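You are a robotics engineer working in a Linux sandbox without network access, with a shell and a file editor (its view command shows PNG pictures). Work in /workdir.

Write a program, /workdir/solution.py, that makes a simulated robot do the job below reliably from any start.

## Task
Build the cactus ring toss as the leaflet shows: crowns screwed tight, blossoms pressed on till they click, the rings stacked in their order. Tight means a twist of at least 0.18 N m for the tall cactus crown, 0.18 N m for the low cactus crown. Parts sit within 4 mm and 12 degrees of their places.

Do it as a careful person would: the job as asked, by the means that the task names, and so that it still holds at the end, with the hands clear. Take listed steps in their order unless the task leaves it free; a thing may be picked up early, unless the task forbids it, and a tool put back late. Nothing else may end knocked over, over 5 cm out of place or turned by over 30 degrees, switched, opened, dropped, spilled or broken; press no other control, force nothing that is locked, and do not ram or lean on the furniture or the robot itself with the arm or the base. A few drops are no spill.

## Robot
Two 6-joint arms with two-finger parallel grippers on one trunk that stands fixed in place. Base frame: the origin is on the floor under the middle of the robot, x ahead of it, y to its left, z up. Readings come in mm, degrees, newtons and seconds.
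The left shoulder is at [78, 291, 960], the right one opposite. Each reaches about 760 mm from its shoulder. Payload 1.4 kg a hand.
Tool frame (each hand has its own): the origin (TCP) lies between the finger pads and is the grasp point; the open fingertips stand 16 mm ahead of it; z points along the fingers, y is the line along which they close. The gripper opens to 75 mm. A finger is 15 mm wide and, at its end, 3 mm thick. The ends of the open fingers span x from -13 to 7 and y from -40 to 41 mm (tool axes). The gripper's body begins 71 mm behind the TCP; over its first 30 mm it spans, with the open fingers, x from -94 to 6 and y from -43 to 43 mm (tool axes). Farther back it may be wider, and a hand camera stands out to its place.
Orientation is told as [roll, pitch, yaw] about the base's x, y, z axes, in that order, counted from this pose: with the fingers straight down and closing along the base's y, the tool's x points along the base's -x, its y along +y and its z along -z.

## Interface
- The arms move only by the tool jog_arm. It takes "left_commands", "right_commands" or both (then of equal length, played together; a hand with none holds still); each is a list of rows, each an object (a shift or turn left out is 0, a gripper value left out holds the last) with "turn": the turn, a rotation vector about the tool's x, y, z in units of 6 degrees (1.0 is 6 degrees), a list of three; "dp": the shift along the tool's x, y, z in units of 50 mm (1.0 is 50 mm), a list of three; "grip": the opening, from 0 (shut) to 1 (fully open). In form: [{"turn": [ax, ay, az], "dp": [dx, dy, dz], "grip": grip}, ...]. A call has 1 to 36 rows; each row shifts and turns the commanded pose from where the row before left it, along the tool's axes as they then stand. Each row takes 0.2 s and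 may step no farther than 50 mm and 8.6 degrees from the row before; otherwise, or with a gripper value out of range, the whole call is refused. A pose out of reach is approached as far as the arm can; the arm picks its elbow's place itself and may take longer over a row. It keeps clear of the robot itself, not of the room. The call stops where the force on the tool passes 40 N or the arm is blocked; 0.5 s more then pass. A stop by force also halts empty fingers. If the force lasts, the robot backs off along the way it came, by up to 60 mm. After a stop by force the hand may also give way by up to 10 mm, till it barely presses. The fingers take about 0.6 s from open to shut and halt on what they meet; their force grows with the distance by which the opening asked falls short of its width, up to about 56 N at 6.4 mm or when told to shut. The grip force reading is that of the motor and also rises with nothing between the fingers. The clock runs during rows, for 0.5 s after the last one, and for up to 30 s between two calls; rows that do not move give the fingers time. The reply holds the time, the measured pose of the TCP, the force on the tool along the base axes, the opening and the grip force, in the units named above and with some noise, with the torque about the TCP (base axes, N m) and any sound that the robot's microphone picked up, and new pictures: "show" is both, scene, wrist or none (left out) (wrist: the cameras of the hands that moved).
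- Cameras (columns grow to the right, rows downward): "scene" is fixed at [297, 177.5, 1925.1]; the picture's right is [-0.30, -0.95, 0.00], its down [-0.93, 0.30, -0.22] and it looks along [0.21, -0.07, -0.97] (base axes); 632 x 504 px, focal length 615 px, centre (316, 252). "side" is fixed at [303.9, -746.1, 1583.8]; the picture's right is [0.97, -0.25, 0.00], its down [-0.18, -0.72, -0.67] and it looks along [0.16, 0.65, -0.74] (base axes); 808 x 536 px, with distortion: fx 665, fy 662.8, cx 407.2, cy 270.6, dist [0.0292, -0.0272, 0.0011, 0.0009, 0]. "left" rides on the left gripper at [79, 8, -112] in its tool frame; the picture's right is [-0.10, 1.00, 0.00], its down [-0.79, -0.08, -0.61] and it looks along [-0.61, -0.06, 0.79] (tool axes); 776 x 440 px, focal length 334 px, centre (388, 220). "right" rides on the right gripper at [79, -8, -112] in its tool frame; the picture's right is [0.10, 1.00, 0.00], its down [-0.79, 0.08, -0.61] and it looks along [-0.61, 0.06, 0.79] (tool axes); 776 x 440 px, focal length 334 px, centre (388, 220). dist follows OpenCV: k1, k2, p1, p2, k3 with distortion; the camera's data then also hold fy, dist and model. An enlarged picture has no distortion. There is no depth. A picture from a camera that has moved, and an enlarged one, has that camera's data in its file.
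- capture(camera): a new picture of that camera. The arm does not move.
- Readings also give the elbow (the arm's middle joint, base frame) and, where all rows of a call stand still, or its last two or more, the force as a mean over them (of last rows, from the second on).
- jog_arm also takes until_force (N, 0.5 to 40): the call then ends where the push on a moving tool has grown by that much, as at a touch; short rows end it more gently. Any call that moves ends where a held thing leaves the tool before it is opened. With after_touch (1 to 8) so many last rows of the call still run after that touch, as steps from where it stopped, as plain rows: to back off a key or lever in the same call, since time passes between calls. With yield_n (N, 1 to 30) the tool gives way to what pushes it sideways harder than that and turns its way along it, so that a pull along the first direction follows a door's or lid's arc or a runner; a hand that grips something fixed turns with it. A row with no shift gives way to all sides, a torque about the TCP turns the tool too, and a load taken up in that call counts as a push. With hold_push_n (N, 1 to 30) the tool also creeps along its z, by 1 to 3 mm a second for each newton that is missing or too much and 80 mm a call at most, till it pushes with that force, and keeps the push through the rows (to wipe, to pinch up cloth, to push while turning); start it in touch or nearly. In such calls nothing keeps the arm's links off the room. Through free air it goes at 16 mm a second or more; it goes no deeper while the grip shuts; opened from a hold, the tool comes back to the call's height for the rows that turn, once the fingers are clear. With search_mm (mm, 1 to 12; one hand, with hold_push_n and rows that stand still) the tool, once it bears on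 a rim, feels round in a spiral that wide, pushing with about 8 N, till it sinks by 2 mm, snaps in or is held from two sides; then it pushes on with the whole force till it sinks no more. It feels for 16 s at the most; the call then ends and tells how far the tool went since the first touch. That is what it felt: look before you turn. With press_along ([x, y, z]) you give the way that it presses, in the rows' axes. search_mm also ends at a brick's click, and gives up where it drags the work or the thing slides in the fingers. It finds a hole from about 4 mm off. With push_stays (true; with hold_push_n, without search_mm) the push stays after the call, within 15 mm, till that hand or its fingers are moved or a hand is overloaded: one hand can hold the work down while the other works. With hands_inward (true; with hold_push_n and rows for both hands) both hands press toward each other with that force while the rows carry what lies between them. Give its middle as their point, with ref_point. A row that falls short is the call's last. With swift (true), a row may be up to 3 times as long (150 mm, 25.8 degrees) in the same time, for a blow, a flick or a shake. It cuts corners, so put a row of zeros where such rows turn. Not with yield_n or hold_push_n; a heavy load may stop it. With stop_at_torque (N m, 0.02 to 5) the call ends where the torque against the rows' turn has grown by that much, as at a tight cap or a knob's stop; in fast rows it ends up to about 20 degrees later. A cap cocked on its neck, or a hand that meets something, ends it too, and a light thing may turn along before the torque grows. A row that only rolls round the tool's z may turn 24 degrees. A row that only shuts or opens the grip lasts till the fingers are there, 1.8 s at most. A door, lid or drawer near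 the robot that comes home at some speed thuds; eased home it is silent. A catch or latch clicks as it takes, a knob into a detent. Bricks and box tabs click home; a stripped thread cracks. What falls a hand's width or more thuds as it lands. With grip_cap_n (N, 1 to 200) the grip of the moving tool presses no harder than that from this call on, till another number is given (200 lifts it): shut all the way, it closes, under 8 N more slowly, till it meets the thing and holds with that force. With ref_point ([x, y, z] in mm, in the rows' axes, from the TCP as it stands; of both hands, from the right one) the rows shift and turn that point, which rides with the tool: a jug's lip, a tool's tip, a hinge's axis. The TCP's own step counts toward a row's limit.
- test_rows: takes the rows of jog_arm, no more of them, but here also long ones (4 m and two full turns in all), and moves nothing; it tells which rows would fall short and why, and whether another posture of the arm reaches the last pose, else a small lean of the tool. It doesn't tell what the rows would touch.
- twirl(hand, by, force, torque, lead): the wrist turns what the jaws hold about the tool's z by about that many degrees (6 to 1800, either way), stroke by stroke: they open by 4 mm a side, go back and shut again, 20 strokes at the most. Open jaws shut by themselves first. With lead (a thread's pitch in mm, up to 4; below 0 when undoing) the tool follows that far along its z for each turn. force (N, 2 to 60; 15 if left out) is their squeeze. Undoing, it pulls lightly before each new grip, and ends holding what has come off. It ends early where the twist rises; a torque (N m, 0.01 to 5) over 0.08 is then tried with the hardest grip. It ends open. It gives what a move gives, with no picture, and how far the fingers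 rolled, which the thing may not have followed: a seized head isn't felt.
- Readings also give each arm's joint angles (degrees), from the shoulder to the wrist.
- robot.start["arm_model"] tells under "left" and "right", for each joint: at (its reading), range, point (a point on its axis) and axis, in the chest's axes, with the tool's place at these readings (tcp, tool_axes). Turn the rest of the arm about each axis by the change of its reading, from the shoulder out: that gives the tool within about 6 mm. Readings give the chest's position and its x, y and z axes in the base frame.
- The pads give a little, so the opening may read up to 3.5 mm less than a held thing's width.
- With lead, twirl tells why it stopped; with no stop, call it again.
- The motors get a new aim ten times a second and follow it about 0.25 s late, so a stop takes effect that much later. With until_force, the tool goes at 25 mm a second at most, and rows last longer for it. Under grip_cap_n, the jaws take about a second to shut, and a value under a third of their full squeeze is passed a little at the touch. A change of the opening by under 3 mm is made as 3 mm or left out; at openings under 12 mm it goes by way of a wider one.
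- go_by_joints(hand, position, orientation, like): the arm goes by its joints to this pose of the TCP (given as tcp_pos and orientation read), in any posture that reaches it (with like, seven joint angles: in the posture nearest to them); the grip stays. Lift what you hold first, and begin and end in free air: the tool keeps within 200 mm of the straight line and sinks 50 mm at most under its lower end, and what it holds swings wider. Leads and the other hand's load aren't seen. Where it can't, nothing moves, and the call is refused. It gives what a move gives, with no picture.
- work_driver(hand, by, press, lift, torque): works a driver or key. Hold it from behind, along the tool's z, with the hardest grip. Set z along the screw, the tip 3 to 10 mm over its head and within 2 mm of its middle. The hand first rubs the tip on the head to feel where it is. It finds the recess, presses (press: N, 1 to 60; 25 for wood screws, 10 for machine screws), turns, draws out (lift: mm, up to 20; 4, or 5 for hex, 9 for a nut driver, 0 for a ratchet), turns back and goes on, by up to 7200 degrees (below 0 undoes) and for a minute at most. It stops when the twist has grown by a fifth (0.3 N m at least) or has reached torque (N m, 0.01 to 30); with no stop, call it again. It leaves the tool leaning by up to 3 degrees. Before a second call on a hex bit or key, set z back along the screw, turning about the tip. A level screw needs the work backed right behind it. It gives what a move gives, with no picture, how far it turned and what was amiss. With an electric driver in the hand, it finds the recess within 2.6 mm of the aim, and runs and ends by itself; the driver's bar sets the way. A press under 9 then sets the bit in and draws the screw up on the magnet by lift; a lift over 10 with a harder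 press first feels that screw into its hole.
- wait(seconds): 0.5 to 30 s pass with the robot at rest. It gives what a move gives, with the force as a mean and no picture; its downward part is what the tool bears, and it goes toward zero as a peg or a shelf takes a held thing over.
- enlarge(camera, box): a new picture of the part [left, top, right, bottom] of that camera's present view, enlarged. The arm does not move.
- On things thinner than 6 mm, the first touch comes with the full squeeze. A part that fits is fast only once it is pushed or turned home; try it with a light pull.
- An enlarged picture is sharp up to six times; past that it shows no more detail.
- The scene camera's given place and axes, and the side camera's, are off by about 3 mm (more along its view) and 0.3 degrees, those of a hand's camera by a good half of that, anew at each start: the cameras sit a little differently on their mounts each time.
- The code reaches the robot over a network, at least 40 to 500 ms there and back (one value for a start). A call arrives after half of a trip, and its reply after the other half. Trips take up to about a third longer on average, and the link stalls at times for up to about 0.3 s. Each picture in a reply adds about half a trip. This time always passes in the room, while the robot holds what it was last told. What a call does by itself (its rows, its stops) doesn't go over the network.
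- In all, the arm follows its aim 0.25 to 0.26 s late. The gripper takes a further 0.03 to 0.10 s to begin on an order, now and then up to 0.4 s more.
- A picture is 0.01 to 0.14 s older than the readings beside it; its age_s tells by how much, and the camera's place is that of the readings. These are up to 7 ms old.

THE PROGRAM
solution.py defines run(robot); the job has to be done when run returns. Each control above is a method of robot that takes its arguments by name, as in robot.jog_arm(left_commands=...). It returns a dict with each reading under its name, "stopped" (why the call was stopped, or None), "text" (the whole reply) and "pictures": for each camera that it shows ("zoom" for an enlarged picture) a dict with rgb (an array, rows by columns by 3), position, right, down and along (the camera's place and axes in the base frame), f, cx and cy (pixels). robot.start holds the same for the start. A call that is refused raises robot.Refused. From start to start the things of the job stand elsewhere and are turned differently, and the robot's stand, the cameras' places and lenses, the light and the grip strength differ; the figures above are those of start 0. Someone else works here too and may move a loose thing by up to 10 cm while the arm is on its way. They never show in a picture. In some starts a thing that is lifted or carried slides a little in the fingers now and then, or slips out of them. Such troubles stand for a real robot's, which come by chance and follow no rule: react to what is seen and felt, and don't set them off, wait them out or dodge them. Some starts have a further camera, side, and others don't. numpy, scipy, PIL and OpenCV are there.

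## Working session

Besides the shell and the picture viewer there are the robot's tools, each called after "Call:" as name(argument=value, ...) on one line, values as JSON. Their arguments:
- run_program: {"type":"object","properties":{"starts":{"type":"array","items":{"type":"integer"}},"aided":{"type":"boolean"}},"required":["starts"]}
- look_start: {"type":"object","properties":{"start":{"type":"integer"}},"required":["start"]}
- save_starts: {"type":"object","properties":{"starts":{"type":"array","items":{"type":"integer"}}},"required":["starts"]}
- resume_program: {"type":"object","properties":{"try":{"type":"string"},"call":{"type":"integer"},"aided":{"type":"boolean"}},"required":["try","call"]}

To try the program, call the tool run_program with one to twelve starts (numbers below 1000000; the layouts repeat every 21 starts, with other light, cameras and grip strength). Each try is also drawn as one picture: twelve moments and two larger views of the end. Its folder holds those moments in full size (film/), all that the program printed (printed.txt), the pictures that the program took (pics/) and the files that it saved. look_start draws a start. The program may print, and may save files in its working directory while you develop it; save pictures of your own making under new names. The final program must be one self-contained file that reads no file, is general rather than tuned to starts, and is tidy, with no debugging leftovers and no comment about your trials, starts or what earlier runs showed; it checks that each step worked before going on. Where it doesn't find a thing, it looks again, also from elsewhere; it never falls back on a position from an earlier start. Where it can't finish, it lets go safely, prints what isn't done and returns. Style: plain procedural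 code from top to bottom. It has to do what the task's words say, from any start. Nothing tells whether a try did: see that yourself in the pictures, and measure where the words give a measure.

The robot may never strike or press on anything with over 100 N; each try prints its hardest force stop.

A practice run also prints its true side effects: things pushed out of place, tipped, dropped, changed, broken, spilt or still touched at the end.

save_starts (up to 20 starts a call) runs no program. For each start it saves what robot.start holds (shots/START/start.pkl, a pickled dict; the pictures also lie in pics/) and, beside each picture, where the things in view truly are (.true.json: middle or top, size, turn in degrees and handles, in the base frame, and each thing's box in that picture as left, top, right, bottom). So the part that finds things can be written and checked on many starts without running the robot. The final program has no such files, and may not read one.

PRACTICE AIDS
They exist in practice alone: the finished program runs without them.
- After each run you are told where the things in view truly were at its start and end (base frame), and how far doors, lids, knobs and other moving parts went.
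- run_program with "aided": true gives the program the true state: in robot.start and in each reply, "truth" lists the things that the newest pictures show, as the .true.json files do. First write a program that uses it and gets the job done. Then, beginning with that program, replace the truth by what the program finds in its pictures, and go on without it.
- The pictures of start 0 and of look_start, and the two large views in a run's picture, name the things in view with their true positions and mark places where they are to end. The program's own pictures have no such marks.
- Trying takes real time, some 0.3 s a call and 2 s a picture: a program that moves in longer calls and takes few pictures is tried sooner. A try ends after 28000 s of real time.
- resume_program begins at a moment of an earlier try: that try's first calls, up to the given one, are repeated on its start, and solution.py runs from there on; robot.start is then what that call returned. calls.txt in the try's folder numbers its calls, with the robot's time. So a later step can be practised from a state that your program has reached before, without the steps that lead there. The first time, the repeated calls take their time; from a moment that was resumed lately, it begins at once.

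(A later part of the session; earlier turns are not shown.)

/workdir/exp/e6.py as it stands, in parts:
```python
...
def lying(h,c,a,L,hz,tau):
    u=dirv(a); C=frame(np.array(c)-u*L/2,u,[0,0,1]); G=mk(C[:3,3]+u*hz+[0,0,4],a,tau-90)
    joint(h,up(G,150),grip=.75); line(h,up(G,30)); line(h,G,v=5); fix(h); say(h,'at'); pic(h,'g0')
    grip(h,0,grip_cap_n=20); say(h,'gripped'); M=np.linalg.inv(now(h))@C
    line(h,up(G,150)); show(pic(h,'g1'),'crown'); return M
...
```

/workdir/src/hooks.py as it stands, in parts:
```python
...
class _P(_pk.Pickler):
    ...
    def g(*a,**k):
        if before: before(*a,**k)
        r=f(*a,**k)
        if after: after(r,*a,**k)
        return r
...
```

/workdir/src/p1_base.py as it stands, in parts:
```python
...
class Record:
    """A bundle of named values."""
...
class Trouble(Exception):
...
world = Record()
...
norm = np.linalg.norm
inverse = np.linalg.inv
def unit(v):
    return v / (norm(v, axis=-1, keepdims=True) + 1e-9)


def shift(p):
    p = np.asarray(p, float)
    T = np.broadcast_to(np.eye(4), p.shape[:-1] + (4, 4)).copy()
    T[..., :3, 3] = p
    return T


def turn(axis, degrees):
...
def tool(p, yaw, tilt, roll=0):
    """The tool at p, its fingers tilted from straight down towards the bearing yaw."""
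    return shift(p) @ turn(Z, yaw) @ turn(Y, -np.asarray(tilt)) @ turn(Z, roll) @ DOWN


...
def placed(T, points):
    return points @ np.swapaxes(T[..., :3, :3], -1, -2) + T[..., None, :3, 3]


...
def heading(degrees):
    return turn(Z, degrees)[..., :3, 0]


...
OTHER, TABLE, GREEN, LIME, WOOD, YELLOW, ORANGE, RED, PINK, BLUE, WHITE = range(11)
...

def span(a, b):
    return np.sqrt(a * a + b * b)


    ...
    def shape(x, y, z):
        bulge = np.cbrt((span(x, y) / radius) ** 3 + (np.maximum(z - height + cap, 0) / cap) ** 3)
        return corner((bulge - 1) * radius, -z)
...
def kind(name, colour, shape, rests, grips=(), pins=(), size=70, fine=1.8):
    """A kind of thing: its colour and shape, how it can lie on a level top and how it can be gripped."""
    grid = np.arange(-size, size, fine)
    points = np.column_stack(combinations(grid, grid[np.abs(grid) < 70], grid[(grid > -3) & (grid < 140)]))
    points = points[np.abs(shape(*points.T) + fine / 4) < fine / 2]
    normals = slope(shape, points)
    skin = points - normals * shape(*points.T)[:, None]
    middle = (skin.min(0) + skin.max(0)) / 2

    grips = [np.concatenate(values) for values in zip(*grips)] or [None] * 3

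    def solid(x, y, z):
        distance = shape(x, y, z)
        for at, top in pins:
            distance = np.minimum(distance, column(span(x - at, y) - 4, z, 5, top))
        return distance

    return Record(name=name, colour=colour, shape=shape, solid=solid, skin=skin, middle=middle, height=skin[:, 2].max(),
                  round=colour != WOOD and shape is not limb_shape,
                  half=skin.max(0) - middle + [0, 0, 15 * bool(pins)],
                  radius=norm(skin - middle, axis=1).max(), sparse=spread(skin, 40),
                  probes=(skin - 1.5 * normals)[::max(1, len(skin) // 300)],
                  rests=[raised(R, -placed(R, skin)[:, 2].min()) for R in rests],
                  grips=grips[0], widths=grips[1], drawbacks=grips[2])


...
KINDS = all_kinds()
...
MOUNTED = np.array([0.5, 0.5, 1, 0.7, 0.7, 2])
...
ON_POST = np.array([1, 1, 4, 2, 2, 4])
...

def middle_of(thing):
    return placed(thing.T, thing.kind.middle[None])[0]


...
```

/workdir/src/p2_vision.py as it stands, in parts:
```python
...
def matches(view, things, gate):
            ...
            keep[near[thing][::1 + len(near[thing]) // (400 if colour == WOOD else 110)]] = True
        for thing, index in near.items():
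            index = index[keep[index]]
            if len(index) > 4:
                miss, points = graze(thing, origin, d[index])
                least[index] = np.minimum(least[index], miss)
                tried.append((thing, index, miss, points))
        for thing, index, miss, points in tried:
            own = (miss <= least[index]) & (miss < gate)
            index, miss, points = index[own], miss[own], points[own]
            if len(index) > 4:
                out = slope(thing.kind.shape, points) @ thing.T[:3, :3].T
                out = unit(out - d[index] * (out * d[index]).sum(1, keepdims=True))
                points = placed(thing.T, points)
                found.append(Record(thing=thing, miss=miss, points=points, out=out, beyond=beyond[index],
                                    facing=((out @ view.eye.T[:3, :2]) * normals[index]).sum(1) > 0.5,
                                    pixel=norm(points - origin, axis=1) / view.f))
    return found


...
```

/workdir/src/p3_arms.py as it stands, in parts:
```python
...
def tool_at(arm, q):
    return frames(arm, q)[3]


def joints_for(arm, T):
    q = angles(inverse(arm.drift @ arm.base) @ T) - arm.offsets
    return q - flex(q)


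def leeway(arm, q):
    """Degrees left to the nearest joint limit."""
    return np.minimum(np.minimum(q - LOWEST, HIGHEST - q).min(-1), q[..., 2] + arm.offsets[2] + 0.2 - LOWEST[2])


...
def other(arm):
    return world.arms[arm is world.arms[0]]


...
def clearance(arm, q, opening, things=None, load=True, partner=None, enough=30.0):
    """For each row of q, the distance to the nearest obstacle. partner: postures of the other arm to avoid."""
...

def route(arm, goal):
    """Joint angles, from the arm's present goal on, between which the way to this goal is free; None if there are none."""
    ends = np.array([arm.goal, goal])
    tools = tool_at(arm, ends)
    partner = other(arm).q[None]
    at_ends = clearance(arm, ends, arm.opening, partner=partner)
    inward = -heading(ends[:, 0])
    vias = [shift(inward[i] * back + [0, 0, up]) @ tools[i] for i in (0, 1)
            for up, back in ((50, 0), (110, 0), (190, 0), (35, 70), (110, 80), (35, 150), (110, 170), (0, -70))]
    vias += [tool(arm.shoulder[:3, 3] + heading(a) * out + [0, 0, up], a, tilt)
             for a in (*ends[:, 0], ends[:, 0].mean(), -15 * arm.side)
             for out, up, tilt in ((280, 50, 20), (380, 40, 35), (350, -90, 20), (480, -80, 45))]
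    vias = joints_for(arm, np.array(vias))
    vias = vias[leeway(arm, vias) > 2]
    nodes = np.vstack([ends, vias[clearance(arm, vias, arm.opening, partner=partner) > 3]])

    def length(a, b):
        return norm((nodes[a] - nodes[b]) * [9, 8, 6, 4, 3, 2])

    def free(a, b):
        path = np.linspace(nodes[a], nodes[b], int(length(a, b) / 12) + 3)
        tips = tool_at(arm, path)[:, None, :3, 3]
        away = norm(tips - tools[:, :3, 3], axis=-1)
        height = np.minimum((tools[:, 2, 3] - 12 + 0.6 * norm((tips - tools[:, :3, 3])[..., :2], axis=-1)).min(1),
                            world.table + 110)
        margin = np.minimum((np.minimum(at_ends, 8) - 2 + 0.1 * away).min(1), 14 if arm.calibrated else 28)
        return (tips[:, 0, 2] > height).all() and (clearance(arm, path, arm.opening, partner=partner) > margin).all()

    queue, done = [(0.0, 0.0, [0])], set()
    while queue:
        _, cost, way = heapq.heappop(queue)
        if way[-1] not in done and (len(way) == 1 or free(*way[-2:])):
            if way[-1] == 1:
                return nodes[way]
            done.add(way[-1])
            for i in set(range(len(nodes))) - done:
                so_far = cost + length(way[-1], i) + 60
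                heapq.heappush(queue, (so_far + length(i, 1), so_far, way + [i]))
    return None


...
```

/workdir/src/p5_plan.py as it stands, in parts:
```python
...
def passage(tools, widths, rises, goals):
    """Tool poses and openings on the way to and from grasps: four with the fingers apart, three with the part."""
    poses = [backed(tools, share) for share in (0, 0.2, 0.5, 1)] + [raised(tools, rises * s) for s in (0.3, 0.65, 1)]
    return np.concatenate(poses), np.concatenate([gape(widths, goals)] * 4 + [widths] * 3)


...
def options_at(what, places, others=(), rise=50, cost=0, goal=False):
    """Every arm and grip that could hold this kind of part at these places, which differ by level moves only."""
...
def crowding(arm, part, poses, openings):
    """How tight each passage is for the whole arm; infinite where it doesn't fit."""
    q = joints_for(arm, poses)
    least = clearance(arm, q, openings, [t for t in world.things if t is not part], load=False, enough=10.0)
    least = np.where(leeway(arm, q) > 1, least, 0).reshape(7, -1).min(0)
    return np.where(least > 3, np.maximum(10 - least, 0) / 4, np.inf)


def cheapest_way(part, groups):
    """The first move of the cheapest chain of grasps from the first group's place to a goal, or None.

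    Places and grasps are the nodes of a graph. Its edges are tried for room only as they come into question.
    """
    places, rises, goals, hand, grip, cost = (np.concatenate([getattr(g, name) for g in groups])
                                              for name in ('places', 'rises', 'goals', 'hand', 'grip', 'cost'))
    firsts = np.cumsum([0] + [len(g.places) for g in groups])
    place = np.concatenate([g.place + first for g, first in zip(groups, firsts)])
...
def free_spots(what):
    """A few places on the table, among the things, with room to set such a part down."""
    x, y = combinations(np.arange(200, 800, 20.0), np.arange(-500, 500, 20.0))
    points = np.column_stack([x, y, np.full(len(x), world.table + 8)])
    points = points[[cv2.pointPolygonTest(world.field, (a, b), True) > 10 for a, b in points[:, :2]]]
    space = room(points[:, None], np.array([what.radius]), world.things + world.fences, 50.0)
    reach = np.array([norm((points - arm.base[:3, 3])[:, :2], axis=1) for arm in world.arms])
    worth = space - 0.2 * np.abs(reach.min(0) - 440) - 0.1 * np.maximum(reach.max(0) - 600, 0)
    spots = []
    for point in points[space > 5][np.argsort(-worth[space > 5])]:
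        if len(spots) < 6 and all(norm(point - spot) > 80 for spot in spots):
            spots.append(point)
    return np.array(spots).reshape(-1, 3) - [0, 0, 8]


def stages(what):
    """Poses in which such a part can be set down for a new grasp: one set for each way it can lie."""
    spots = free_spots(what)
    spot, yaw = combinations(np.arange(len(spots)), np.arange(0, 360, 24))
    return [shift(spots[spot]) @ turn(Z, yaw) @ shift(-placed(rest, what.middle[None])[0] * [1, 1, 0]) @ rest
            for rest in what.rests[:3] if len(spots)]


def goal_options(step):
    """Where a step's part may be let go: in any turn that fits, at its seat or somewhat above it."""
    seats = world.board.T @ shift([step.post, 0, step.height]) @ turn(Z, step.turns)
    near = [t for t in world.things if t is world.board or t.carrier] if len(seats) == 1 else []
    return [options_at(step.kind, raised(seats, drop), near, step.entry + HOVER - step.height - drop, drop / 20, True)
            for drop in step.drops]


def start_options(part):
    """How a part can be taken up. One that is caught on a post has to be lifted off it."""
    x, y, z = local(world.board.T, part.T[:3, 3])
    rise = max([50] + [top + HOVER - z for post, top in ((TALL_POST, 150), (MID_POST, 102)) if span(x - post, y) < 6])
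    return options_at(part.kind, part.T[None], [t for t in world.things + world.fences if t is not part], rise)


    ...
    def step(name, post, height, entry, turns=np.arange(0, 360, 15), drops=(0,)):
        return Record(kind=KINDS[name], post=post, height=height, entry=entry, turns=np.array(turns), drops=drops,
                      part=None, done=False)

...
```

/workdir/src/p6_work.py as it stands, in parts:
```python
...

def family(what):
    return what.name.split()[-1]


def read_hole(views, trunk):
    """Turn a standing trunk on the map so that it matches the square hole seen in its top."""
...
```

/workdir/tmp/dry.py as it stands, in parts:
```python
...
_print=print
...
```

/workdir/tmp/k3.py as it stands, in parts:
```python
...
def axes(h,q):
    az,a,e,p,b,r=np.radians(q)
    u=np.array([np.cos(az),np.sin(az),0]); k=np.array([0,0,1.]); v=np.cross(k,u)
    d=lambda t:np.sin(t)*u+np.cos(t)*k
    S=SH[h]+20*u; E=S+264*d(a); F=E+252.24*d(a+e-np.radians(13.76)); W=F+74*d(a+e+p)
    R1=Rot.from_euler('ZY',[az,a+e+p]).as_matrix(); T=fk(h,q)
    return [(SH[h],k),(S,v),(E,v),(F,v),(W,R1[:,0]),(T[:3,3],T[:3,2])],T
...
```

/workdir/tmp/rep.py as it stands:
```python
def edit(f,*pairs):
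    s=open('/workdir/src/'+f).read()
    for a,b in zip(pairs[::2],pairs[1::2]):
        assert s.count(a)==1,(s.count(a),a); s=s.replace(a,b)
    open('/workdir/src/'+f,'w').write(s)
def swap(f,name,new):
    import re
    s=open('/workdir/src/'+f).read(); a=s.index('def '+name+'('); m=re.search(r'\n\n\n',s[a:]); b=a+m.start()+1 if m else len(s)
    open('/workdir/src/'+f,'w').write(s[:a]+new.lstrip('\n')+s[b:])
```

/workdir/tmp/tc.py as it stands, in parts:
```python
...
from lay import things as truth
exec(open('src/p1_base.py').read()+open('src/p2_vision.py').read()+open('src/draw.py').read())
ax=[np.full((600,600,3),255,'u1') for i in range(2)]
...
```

View /workdir/tmp/a.png

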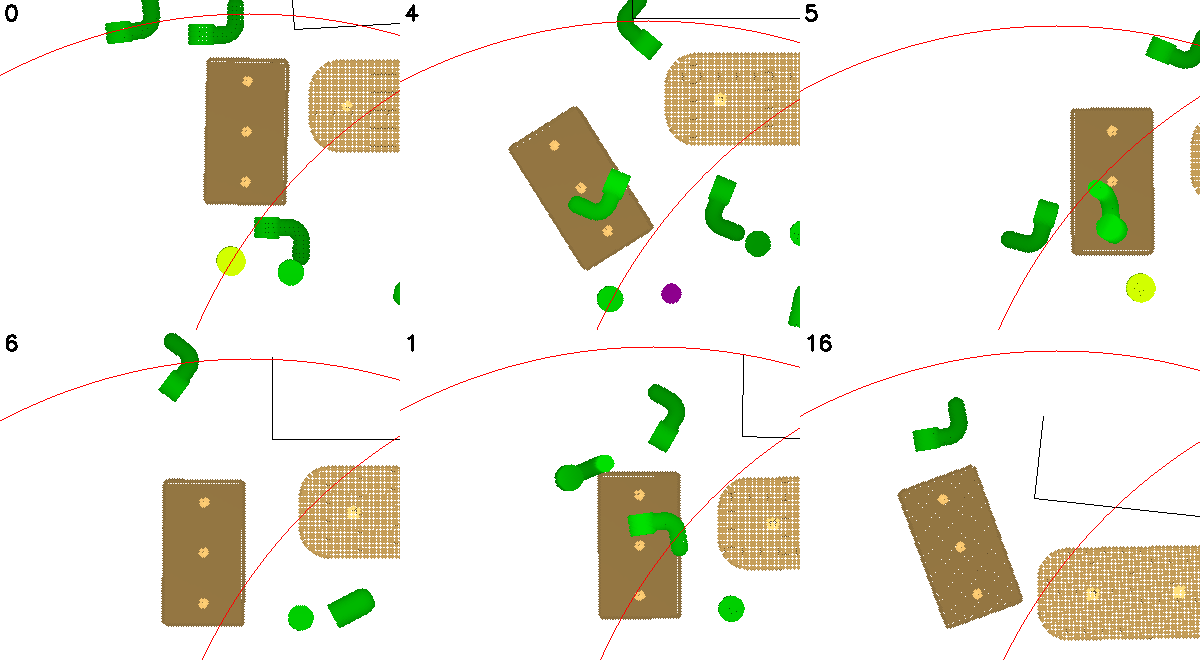

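```bash
cd /workdir; cat > tmp/e.py <<'E'
exec(open('tmp/rep.py').read())
# --- vision: the post's notch
edit('p2_vision.py',"""            own = (miss <= least[index]) & (miss < gate)
""","""            own = (miss <= least[index]) & (miss < gate)
            if thing.play is ON_POST or thing.play is MOUNTED:
                # The post cuts a notch into the outline of a part that sits on it.
                off_axis = unit(np.cross(d[index], thing.T[:3, 2])) @ (origin - thing.T[:3, 3])
                own &= (np.abs(off_axis) > 10) | (miss > -0.7) | (beyond[index] != WOOD)
""")
# --- routes
swap('p3_arms.py','route','''
def route(arm, goal):
    """Joint angles, from the arm's present goal on, between which the way to this goal is free, or None.

    The way keeps well above and away from things if it can, and comes closer only where it has to.
    """
    ends = np.array([arm.goal, goal])
    tools = tool_at(arm, ends)
    partner = other(arm).q[None]
    at_ends = np.minimum(clearance(arm, ends, arm.opening, partner=partner), 8)
    offsets = [(50, 0, 0), (110, 0, 0), (190, 0, 0), (20, 45, 0), (35, 70, 0), (110, 80, 0), (35, 150, 0), (110, 170, 0),
               (0, -70, 0), (50, -50, 0), (40, 20, 70), (40, 20, -70)]
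    vias = [shift(heading(swing + 90) * aside - heading(swing) * back + [0, 0, up]) @ T
            for swing, T in zip(ends[:, 0], tools) for up, back, aside in offsets]
    vias += [tool(arm.shoulder[:3, 3] + heading(a) * out + [0, 0, up], a, tilt)
             for a in (*ends[:, 0], ends[:, 0].mean(), -15 * arm.side)
             for out, up, tilt in ((280, 50, 20), (380, 40, 35), (350, -90, 20), (480, -80, 45))]
    vias = joints_for(arm, np.array(vias))
    vias = vias[leeway(arm, vias) > 2]
    nodes = np.vstack([ends, vias[clearance(arm, vias, arm.opening, partner=partner) > 3]])

    def length(a, b):
        return norm((nodes[a] - nodes[b]) * [9, 8, 6, 4, 3, 2])

    def risk(a, b):
        path = np.linspace(nodes[a], nodes[b], int(length(a, b) / 12) + 3)
        away = tool_at(arm, path)[:, None, :3, 3] - tools[:, :3, 3]
        free = clearance(arm, path, arm.opening, partner=partner)
        for care, cost in ((1, 0), (0.5, 500), (0.15, 2000))[:3 if arm.calibrated else 1]:
            high = (away[..., 2] > 0.6 * care * norm(away[..., :2], axis=-1) - 12).any(1)
            high |= away[:, 0, 2] + tools[0, 2, 3] > world.table + 110
            margin = np.minimum((at_ends - 2 + 0.1 * care * norm(away, axis=-1)).min(1), 14 if arm.calibrated else 28)
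            if high.all() and (free > margin).all():
                return cost
        return np.inf

    queue, done = [(0.0, 0.0, [0], True)], set()
    while queue and queue[0][0] < np.inf:
        guess, cost, way, checked = heapq.heappop(queue)
        if way[-1] in done:
            continue
        if not checked:
            extra = risk(*way[-2:])
            heapq.heappush(queue, (guess + extra, cost + extra, way, True))
        elif way[-1] == 1:
            return nodes[way]
        else:
            done.add(way[-1])
            for i in set(range(len(nodes))) - done:
                so_far = cost + length(way[-1], i) + 60
                heapq.heappush(queue, (so_far + length(i, 1), so_far, way + [i], False))
    return None
''')
# --- grips that the shut fingers would miss
edit('p1_base.py',"""    grips = [np.concatenate(values) for values in zip(*grips)] or [None] * 3
""","""    grips = [np.concatenate(values) for values in zip(*grips)] or [None] * 3
    if shape is limb_shape:
        # The fingers must shut on what they aim at, and not on something thicker beside it.
        faces = placed(grips[0], (PAD + np.outer(grips[1] / 2 + 0.8, [0, 1, 0])[:, None, None] * [[[1]], [[-1]]]
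                                  ).reshape(len(grips[1]), -1, 3))
        grips = [values[shape(*faces.T).min(0) > 0] for values in grips]
""","""def span(a, b):""","""# Points on a finger's inner face, with a little to spare, in tool axes.
PAD = np.array([[x, 0, z] for z in range(16, -41, -4) for x in np.linspace(9, 0.9 * z - 21, 9)])


def span(a, b):""")
swap('p5_plan.py','cheapest_way','''
def cheapest_way(part, start, ends, stages=(), topples=()):
    """The first move of the cheapest chain of grasps from the part's place to one of the ends, or None.

    Places and grasps are the nodes of a graph. Its edges are tried for room only as they come into question.
    A part that is left at a place of the topples falls over into the like place of the stages.
    """
    groups = [start, *stages, *ends, *stages, *topples]
    places, rises, goals, hand, grip, cost = (np.concatenate([getattr(g, name) for g in groups])
                                              for name in ('places', 'rises', 'goals', 'hand', 'grip', 'cost'))
    firsts = np.cumsum([0] + [len(g.places) for g in groups])
    at = np.concatenate([g.place + first for g, first in zip(groups, firsts)])
    first_end, count = firsts[1 + len(stages)], firsts[1 + len(stages) + len(ends)]
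    node = np.where(at < count, at, 1 + (at - count) % max(first_end - 1, 1))
    grasp, leaving = count + 2 * grip + hand, at >= first_end
    tail, head = np.where(leaving, grasp, node), np.where(leaving, node, grasp)
    size, tried = count + 2 * len(part.kind.grips), np.zeros(len(cost), bool)
    cost += world.mishaps * world.dice.random(size)[grasp]  # so that a move that failed is not simply repeated
    for _ in range(150):
        live = cost < np.inf
        graph = csr_matrix((cost[live], (tail[live], head[live])), shape=(size, size))
        since = dijkstra(graph, True, 0)
        until, onward, _ = dijkstra(graph.T, True, np.arange(first_end, count), True, min_only=True)
        if until[0] == np.inf:
            return None
        used = live & (onward[tail] == head)
        chain = [0]
        while onward[chain[-1]] >= 0:
            chain.append(onward[chain[-1]])
        used &= np.isin(tail, chain)
        if tried[used].all():
            move = np.flatnonzero(used & (tail == chain[1]))[0]
            return Record(cost=until[0], arm=world.arms[hand[move]], part=part, grip=part.kind.grips[grip[move]],
                          width=part.kind.widths[grip[move]], rise=rises[0], to=places[at[move]], final=goals[at[move]])
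        through = since[tail] + cost + until[head] - 9 * used - ((at == 0) | goals[at])
        batch = np.argsort(np.where(tried, np.inf, through))[:80]
        for which, arm in enumerate(world.arms):
            edges = batch[(hand[batch] == which) & ~tried[batch]]
            if len(edges):
                place, by = at[edges], grip[edges]
                way = passage(places[place] @ part.kind.grips[by], part.kind.widths[by], rises[place], goals[place])
                cost[edges] += crowding(arm, part, *way)
        tried[batch] = True
    return None
''')
edit('p5_plan.py',"(a, b), True) > 10 for","(a, b), True) > 0.75 * what.radius for",
"for rest in what.rests[:3] if len(spots)]","for rest in what.rests[:2 if family(what) in ('arm', 'crown') else 1] if len(spots)]")
swap('p5_plan.py','plan','''
def leaning(lying):
    """For poses of a cactus arm on its side, those in which it stands just too aslant to stay up and falls into them."""
    side = np.sign(lying[0, 2, 1])
    aslant = turn(Y, 12) @ turn(X, 15 * side)
    aslant = shift([0, 12 * side, -placed(aslant, KINDS['cactus arm'].skin)[:, 2].min()]) @ aslant
    return lying @ inverse(KINDS['cactus arm'].rests[int(side < 0)]) @ aslant


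def plan(step, parts):
    """The next move towards getting one of these parts to the step's seat, or None."""
    def best(ways):
        return min((way for way in ways if way), key=lambda way: way.cost, default=None)

    what, goals = step.kind, goal_options(step)
    starts = [(part, start) for part in parts for start in [start_options(part)] if len(start.cost)]
    # How the hole of a lying trunk is turned can't be seen, so such a one is first stood up.
    fallen = [(part, start) for part, start in starts if family(what) == 'trunk' and abs(part.T[2, 2]) < 0.95]
    starts = [pair for pair in starts if pair not in fallen]
    direct = best(cheapest_way(part, start, goals) for part, start in starts)
    if direct and direct.cost < 8 or not starts + fallen:
        return direct
    resting = [options_at(what, places) for places in stages(what)]
    topples = [options_at(what, leaning(group.places), cost=0.5) for group in resting if family(what) == 'arm']
    return (best([direct] + [cheapest_way(part, start, goals, resting, topples) for part, start in starts])
            or best(cheapest_way(part, start, resting) for part, start in fallen if resting))
''')
edit('p6_work.py','''def family(what):
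    return what.name.split()[-1]


''','')
edit('p1_base.py','''def middle_of(thing):''','''def family(what):
    return what.name.split()[-1]


def middle_of(thing):''')
E
python tmp/e.py; sed -i '/t.keyed=False/d' tmp/dry.py; cat > tmp/x.py <<'E'
exec(open('tmp/dry.py').read().split("if __name__=='__main__':\n  for s in [")[0])
k=KINDS['cactus arm']; _print(len(k.grips),np.unique(k.widths,return_counts=True))
for r in k.rests[:2]:
    l=leaning(r[None])[0]; _print(r.round(2),l.round(2),placed(l,k.middle[None]),placed(r,k.middle[None]))
E
python tmp/x.py
```

```text
3585 (array([20., 33.]), array([3385,  200]))
[[ 1.   0.1  0.   0. ]
 [ 0.   0.  -1.   0. ]
 [-0.1  1.   0.  16.7]
 [ 0.   0.   0.   1. ]] [[ 1.   0.1  0.2  0. ]
 [ 0.   1.  -0.3 12. ]
 [-0.2  0.2  0.9  5.3]
 [ 0.   0.   0.   1. ]] [[26.6  4.  30.2]] [[ 20.6 -31.   13.8]]
[[ 1.  -0.1  0.   0. ]
 [ 0.   0.   1.   0. ]
 [-0.1 -1.   0.  16.7]
 [ 0.   0.   0.   1. ]] [[  1.   -0.1   0.2   0. ]
 [ -0.    1.    0.3 -12. ]
 [ -0.2  -0.2   0.9   5.3]
 [  0.    0.    0.    1. ]] [[26.6 -4.  30.2]] [[20.6 31.  13.8]]
```

```bash
cd /workdir; ls; cat build.sh; wc src/*.py; cat src/p1_base.py
```

```text
__pycache__
build.sh
exp
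maps
pics
runs
shots
solution.py
src
start0
tmp
#!/bin/bash
# usage: build.sh [tail.py]   (dev build with recorder);  build.sh final
cd /workdir
if [ "$1" = final ]; then cat src/p[0-9]*.py > solution.py; else cat src/p[0-9]*.py $1 src/dev.py > solution.py; fi
python -m py_compile solution.py && wc -l solution.py
    35    177   1694 src/dev.py
    46    128   2392 src/devlib.py
    23     87   1694 src/draw.py
    75    281   4465 src/explib.py
    79    341   5376 src/hooks.py
   301   1588  11498 src/p1_base.py
   422   2898  21882 src/p2_vision.py
   327   2122  15609 src/p3_arms.py
   276   1636  13593 src/p4_look.py
   190   1498  11073 src/p5_plan.py
   407   2115  17205 src/p6_work.py
    24     83   1081 src/replay.py
    12     68    548 src/t_back.py
     5     22    279 src/t_cal.py
    13     48    339 src/t_part.py
    25    106    932 src/t_resume.py
  2260  13198 109660 total
"""Build the cactus ring toss.

The scene camera and both hand cameras feed one map of the table, in which every thing is a solid model
fitted to its coloured outline. Each part is fetched with a planned grasp (set down and taken anew where
one grasp can't do it), lined up over its post under two cameras, put on, and checked.
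Lengths are in mm, angles in degrees, poses are 4 x 4 matrices.
"""
import heapq

import cv2
import numpy as np
from scipy.optimize import least_squares
from scipy.sparse import csr_matrix
from scipy.sparse.csgraph import dijkstra
from scipy.spatial.transform import Rotation


class Record:
    """A bundle of named values."""

    def __init__(self, **fields):
        self.__dict__.update(fields)


class Trouble(Exception):
    """Something did not go as planned, so the step is begun afresh."""


world = Record()

# ---------------------------------------------------------------- poses

X, Y, Z = range(3)
DOWN = np.diag([-1.0, 1, -1, 1])
norm = np.linalg.norm
inverse = np.linalg.inv


def unit(v):
    return v / (norm(v, axis=-1, keepdims=True) + 1e-9)


def shift(p):
    p = np.asarray(p, float)
    T = np.broadcast_to(np.eye(4), p.shape[:-1] + (4, 4)).copy()
    T[..., :3, 3] = p
    return T


def turn(axis, degrees):
    a = np.radians(degrees)
    T = shift(np.zeros(np.shape(a) + (3,)))
    i, j = (axis + 1) % 3, (axis + 2) % 3
    T[..., i, i] = T[..., j, j] = np.cos(a)
    T[..., j, i], T[..., i, j] = np.sin(a), -np.sin(a)
    return T


def tool(p, yaw, tilt, roll=0):
    """The tool at p, its fingers tilted from straight down towards the bearing yaw."""
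    return shift(p) @ turn(Z, yaw) @ turn(Y, -np.asarray(tilt)) @ turn(Z, roll) @ DOWN


def raised(T, height):
    return shift(np.multiply.outer(height, [0, 0, 1])) @ T


def swung(T, centre, degrees):
    return shift(centre) @ turn(Z, degrees) @ shift(-centre) @ T


def placed(T, points):
    return points @ np.swapaxes(T[..., :3, :3], -1, -2) + T[..., None, :3, 3]


def local(T, points):
    return (points - T[:3, 3]) @ T[:3, :3]


def nudged(T, step):
    """T shifted by step[:3] and turned about its own origin by step[3:], both in world axes."""
    moved = shift(T[:3, 3] + step[:3])
    moved[:3, :3] = Rotation.from_rotvec(step[3:], degrees=True).as_matrix() @ T[:3, :3]
    return moved


def gap(A, B):
    """The step that takes B to A."""
    return np.r_[A[:3, 3] - B[:3, 3], Rotation.from_matrix(A[:3, :3] @ B[:3, :3].T).as_rotvec(degrees=True)]


def bearing(v):
    return np.degrees(np.arctan2(v[..., 1], v[..., 0]))


def heading(degrees):
    return turn(Z, degrees)[..., :3, 0]


def wrapped(angle, period=360):
    return (angle + period / 2) % period - period / 2


def combinations(*axes):
    return [a.ravel() for a in np.meshgrid(*axes, indexing='ij')]


# ---------------------------------------------------------------- the things, as signed distances

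OTHER, TABLE, GREEN, LIME, WOOD, YELLOW, ORANGE, RED, PINK, BLUE, WHITE = range(11)
TALL_POST, MID_POST, PEG = -105.5, 15.0, 130.0
BOARD_TOP, RACK_TOP, STUD = 24.0, 12.0, 14


# Points on a finger's inner face, with a little to spare, in tool axes.
PAD = np.array([[x, 0, z] for z in range(16, -41, -4) for x in np.linspace(9, 0.9 * z - 21, 9)])


def span(a, b):
    return np.sqrt(a * a + b * b)


def corner(a, b):
    return np.minimum(np.maximum(a, b), 0) + span(np.maximum(a, 0), np.maximum(b, 0))


def column(across, z, low, high):
    return corner(across, np.abs(z - (low + high) / 2) - (high - low) / 2)


def plate(x, y, z, half_x, half_y, rounding, height):
    return column(corner(np.abs(x) - half_x + rounding, np.abs(y) - half_y + rounding) - rounding, z, 0, height)


def drum(radius, height):
    return lambda x, y, z: column(span(x, y) - radius, z, 0, height)


def dome(radius, height, cap):
    def shape(x, y, z):
        bulge = np.cbrt((span(x, y) / radius) ** 3 + (np.maximum(z - height + cap, 0) / cap) ** 3)
        return corner((bulge - 1) * radius, -z)
    return shape


def ring_shape(x, y, z):
    return corner(np.abs(span(x, y) - 25) - 1.2, np.abs(z - 5.5) - 2.7) - 2.8


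def limb_shape(x, y, z):
    aside = corner(x - 30, 30 - z) - 18
    tube = np.sqrt(aside ** 2 + y ** 2 + np.maximum(z - 52, 0) ** 2) - 10
    return np.minimum(column(span(x, y) - 16.3, z, 0, 25.3), np.maximum(tube, 8 - x))


def board_shape(x, y, z):
    distance = np.minimum(plate(x, y, z, 179.8, 61.8, 41, BOARD_TOP), column(span(x - PEG, y) - 5, z, 5, 45))
    for post, top in ((TALL_POST, 136), (MID_POST, 88)):
        distance = np.minimum(distance, column(np.maximum(np.abs(x - post), np.abs(y)) - 6, z, 5, top))
    return distance


def rack_shape(x, y, z):
    pegs = span(np.minimum(np.abs(x), np.abs(np.abs(x) - 70)), y) - 4.5
    return np.minimum(plate(x, y, z, 99.5, 55, 5, RACK_TOP), column(pegs, z, 5, 40))


def slope(shape, points):
    steps = np.vstack([np.eye(3), -np.eye(3)]) * 0.3
    values = shape(*np.moveaxis(points[:, None] + steps, -1, 0))
    return unit(values[:, :3] - values[:, 3:])


def spread(points, count):
    """That many of the points, evenly spaced."""
    chosen, distance = [0], norm(points - points[0], axis=1)
    while len(chosen) < count:
        chosen.append(distance.argmax())
        distance = np.minimum(distance, norm(points - points[chosen[-1]], axis=1))
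    return points[chosen]


def round_grips(radius, holds, axis=np.eye(4), spins=np.arange(0, 360, 15)):
    """Tool poses (in the part's frame) that close across a round section, with the width held and a drawback.

    Each hold gives the height on the axis, how far ahead of the TCP the pads touch there, and its drawback.
    """
    hold, spin, tilt = combinations(range(len(holds)), spins, np.arange(-126, 127, 6))
    height, ahead, drawback = np.array(holds)[hold].T
    poses = axis @ tool(np.outer(height, [0, 0, 1]), spin, tilt) @ shift(np.outer(ahead, [-0.15, 0, -1]))
    return poses, np.full(len(poses), 2.0 * radius), drawback


def kind(name, colour, shape, rests, grips=(), pins=(), size=70, fine=1.8):
    """A kind of thing: its colour and shape, how it can lie on a level top and how it can be gripped."""
    grid = np.arange(-size, size, fine)
    points = np.column_stack(combinations(grid, grid[np.abs(grid) < 70], grid[(grid > -3) & (grid < 140)]))
    points = points[np.abs(shape(*points.T) + fine / 4) < fine / 2]
    normals = slope(shape, points)
    skin = points - normals * shape(*points.T)[:, None]
    middle = (skin.min(0) + skin.max(0)) / 2

    grips = [np.concatenate(values) for values in zip(*grips)] or [None] * 3
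    if shape is limb_shape:
        # The fingers must shut on what they aim at, and not on something thicker beside it.
        faces = placed(grips[0], (PAD + np.outer(grips[1] / 2 + 0.8, [0, 1, 0])[:, None, None] * [[[1]], [[-1]]]
                                  ).reshape(len(grips[1]), -1, 3))
        grips = [values[shape(*faces.T).min(0) > 0] for values in grips]

    def solid(x, y, z):
        distance = shape(x, y, z)
        for at, top in pins:
            distance = np.minimum(distance, column(span(x - at, y) - 4, z, 5, top))
        return distance

    return Record(name=name, colour=colour, shape=shape, solid=solid, skin=skin, middle=middle, height=skin[:, 2].max(),
                  round=colour != WOOD and shape is not limb_shape,
                  half=skin.max(0) - middle + [0, 0, 15 * bool(pins)],
                  radius=norm(skin - middle, axis=1).max(), sparse=spread(skin, 40),
                  probes=(skin - 1.5 * normals)[::max(1, len(skin) // 300)],
                  rests=[raised(R, -placed(R, skin)[:, 2].min()) for R in rests],
                  grips=grips[0], widths=grips[1], drawbacks=grips[2])


def all_kinds():
    upright, lying = np.eye(4), turn(Y, 90)
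    ribs, around = np.arange(15, 360, 30), np.arange(0, 360, 15)
    limb_rests = [turn(Y, 8) @ turn(X, 90), turn(Y, 8) @ turn(X, -90), turn(Y, 12), upright]
    limb_grips = [round_grips(10, [(44, 3, 0.4), (44, 8, 0.8), (44, 11.5, 2)], shift([48, 0, 0]), np.r_[around, 82, 98, 262, 278]),
                  round_grips(10, [(0, 3, 0.6), (0, 8, 1.5)], shift([42.7, 0, 17.3]) @ turn(Y, 45)),
                  round_grips(10, [(0, 3, 0.2), (0, 8, 0.6), (0, 11.5, 2)], shift([29, 0, 12]) @ turn(Y, 90)),
                  round_grips(16.5, [(13, 4, 0), (13, 9, 0.6)], spins=[-15, 15, 165, 195]),
                  round_grips(13, [(0, 4, 2), (0, 9, 2)], shift([-5, 0, 13]) @ turn(Y, 90), [0, 180])]
    kinds = [
        kind('board', WOOD, board_shape, [upright], pins=((TALL_POST, 150), (MID_POST, 102)), size=186, fine=5),
        kind('rack', WOOD, rack_shape, [upright], size=106, fine=3.5),
        kind('long trunk', GREEN, drum(16.1, 40), [upright, lying],
             [round_grips(16.5, [(20, 4, 0.1), (29, 3, 0), (33, 9, 1.5)], spins=ribs)]),
        kind('short trunk', GREEN, drum(16.1, 22), [upright, lying],
             [round_grips(16.5, [(14, 4, 0), (13, 9, 0.5)], spins=ribs)]),
        kind('cactus arm', GREEN, limb_shape, limb_rests, limb_grips),
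        kind('tall crown', GREEN, dome(16.6, 58, 21), [lying, upright],
             [round_grips(16.5, [(22, 4, 0), (34, 4, 0.2)])], [(0, 65)]),
        kind('low crown', GREEN, dome(16.5, 34, 21), [lying, upright],
             [round_grips(16.5, [(14, 4, 0), (14, 9, 0.5)])], [(0, 41)]),
        kind('barrel', LIME, dome(17.9, 64, 18.5), [upright, lying], [round_grips(18.5, [(28, 3, 0), (42, 3, 0.1), (45, 9, 1.5)])])]
    for name, colour in (('pink', PINK), ('yellow', YELLOW)):
        kinds.append(kind(name + ' blossom', colour, drum(12.3, 10), [upright], [round_grips(12, [(9.5, 9, 0)])]))
    for name, colour in (('red', RED), ('orange', ORANGE), ('white', WHITE), ('blue', BLUE)):
        kinds.append(kind(name + ' ring', colour, ring_shape, [upright], [round_grips(29, [(9.5, 9, 0)])]))
    return {k.name: k for k in kinds}


KINDS = all_kinds()
NUMBERS = {'long trunk': 2, 'cactus arm': 3}

# How far a pose may stray from what is expected of it: x, y, z and turns about them.
FIXED = np.full(6, 1e-3)
RESTING = np.array([30, 30, 0.5, 1, 1, 30])
LEVEL = np.array([30, 30, 0.1, 0.05, 0.05, 30])
LEANING = np.array([30, 30, 8, 20, 20, 30])
MOUNTED = np.array([0.5, 0.5, 1, 0.7, 0.7, 2])
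IN_HAND = np.array([3, 3, 3, 2.5, 2.5, 2.5])
ON_POST = np.array([1, 1, 4, 2, 2, 4])
LANDMARK = np.array([1, 1, 0.5, 1, 1, 1.5])
UNCALIBRATED = np.array([15, 15, 15, 5, 5, 5])
CALIBRATED = np.array([2, 2, 2, 0.3, 0.3, 0.3])


def posed(T, play, **fields):
    """A thing or camera at T, which is expected to be there within the given play."""
    return Record(T=T.copy(), expected=T.copy(), play=play, **fields)


def new_thing(what, T, play):
    """A thing on the map. Where the board or a hand carries it, seat is its pose on that carrier."""
    return posed(T, play, kind=what, carrier=None, seat=None, score=1.0)


def family(what):
    return what.name.split()[-1]


def middle_of(thing):
    return placed(thing.T, thing.kind.middle[None])[0]


def loose_parts():
    return [t for t in world.things if not t.carrier and t.kind.grips is not None]


def assembly():
    """The board and what has been put on it."""
    return [world.board] + [t for t in world.things if t.carrier is world.board]


def with_landmarks(things):
    """These things, and copies of all others, which steady a fit without the map being changed by it."""
    return things + [new_thing(t.kind, t.T, LANDMARK) for t in world.things if t not in things]
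```

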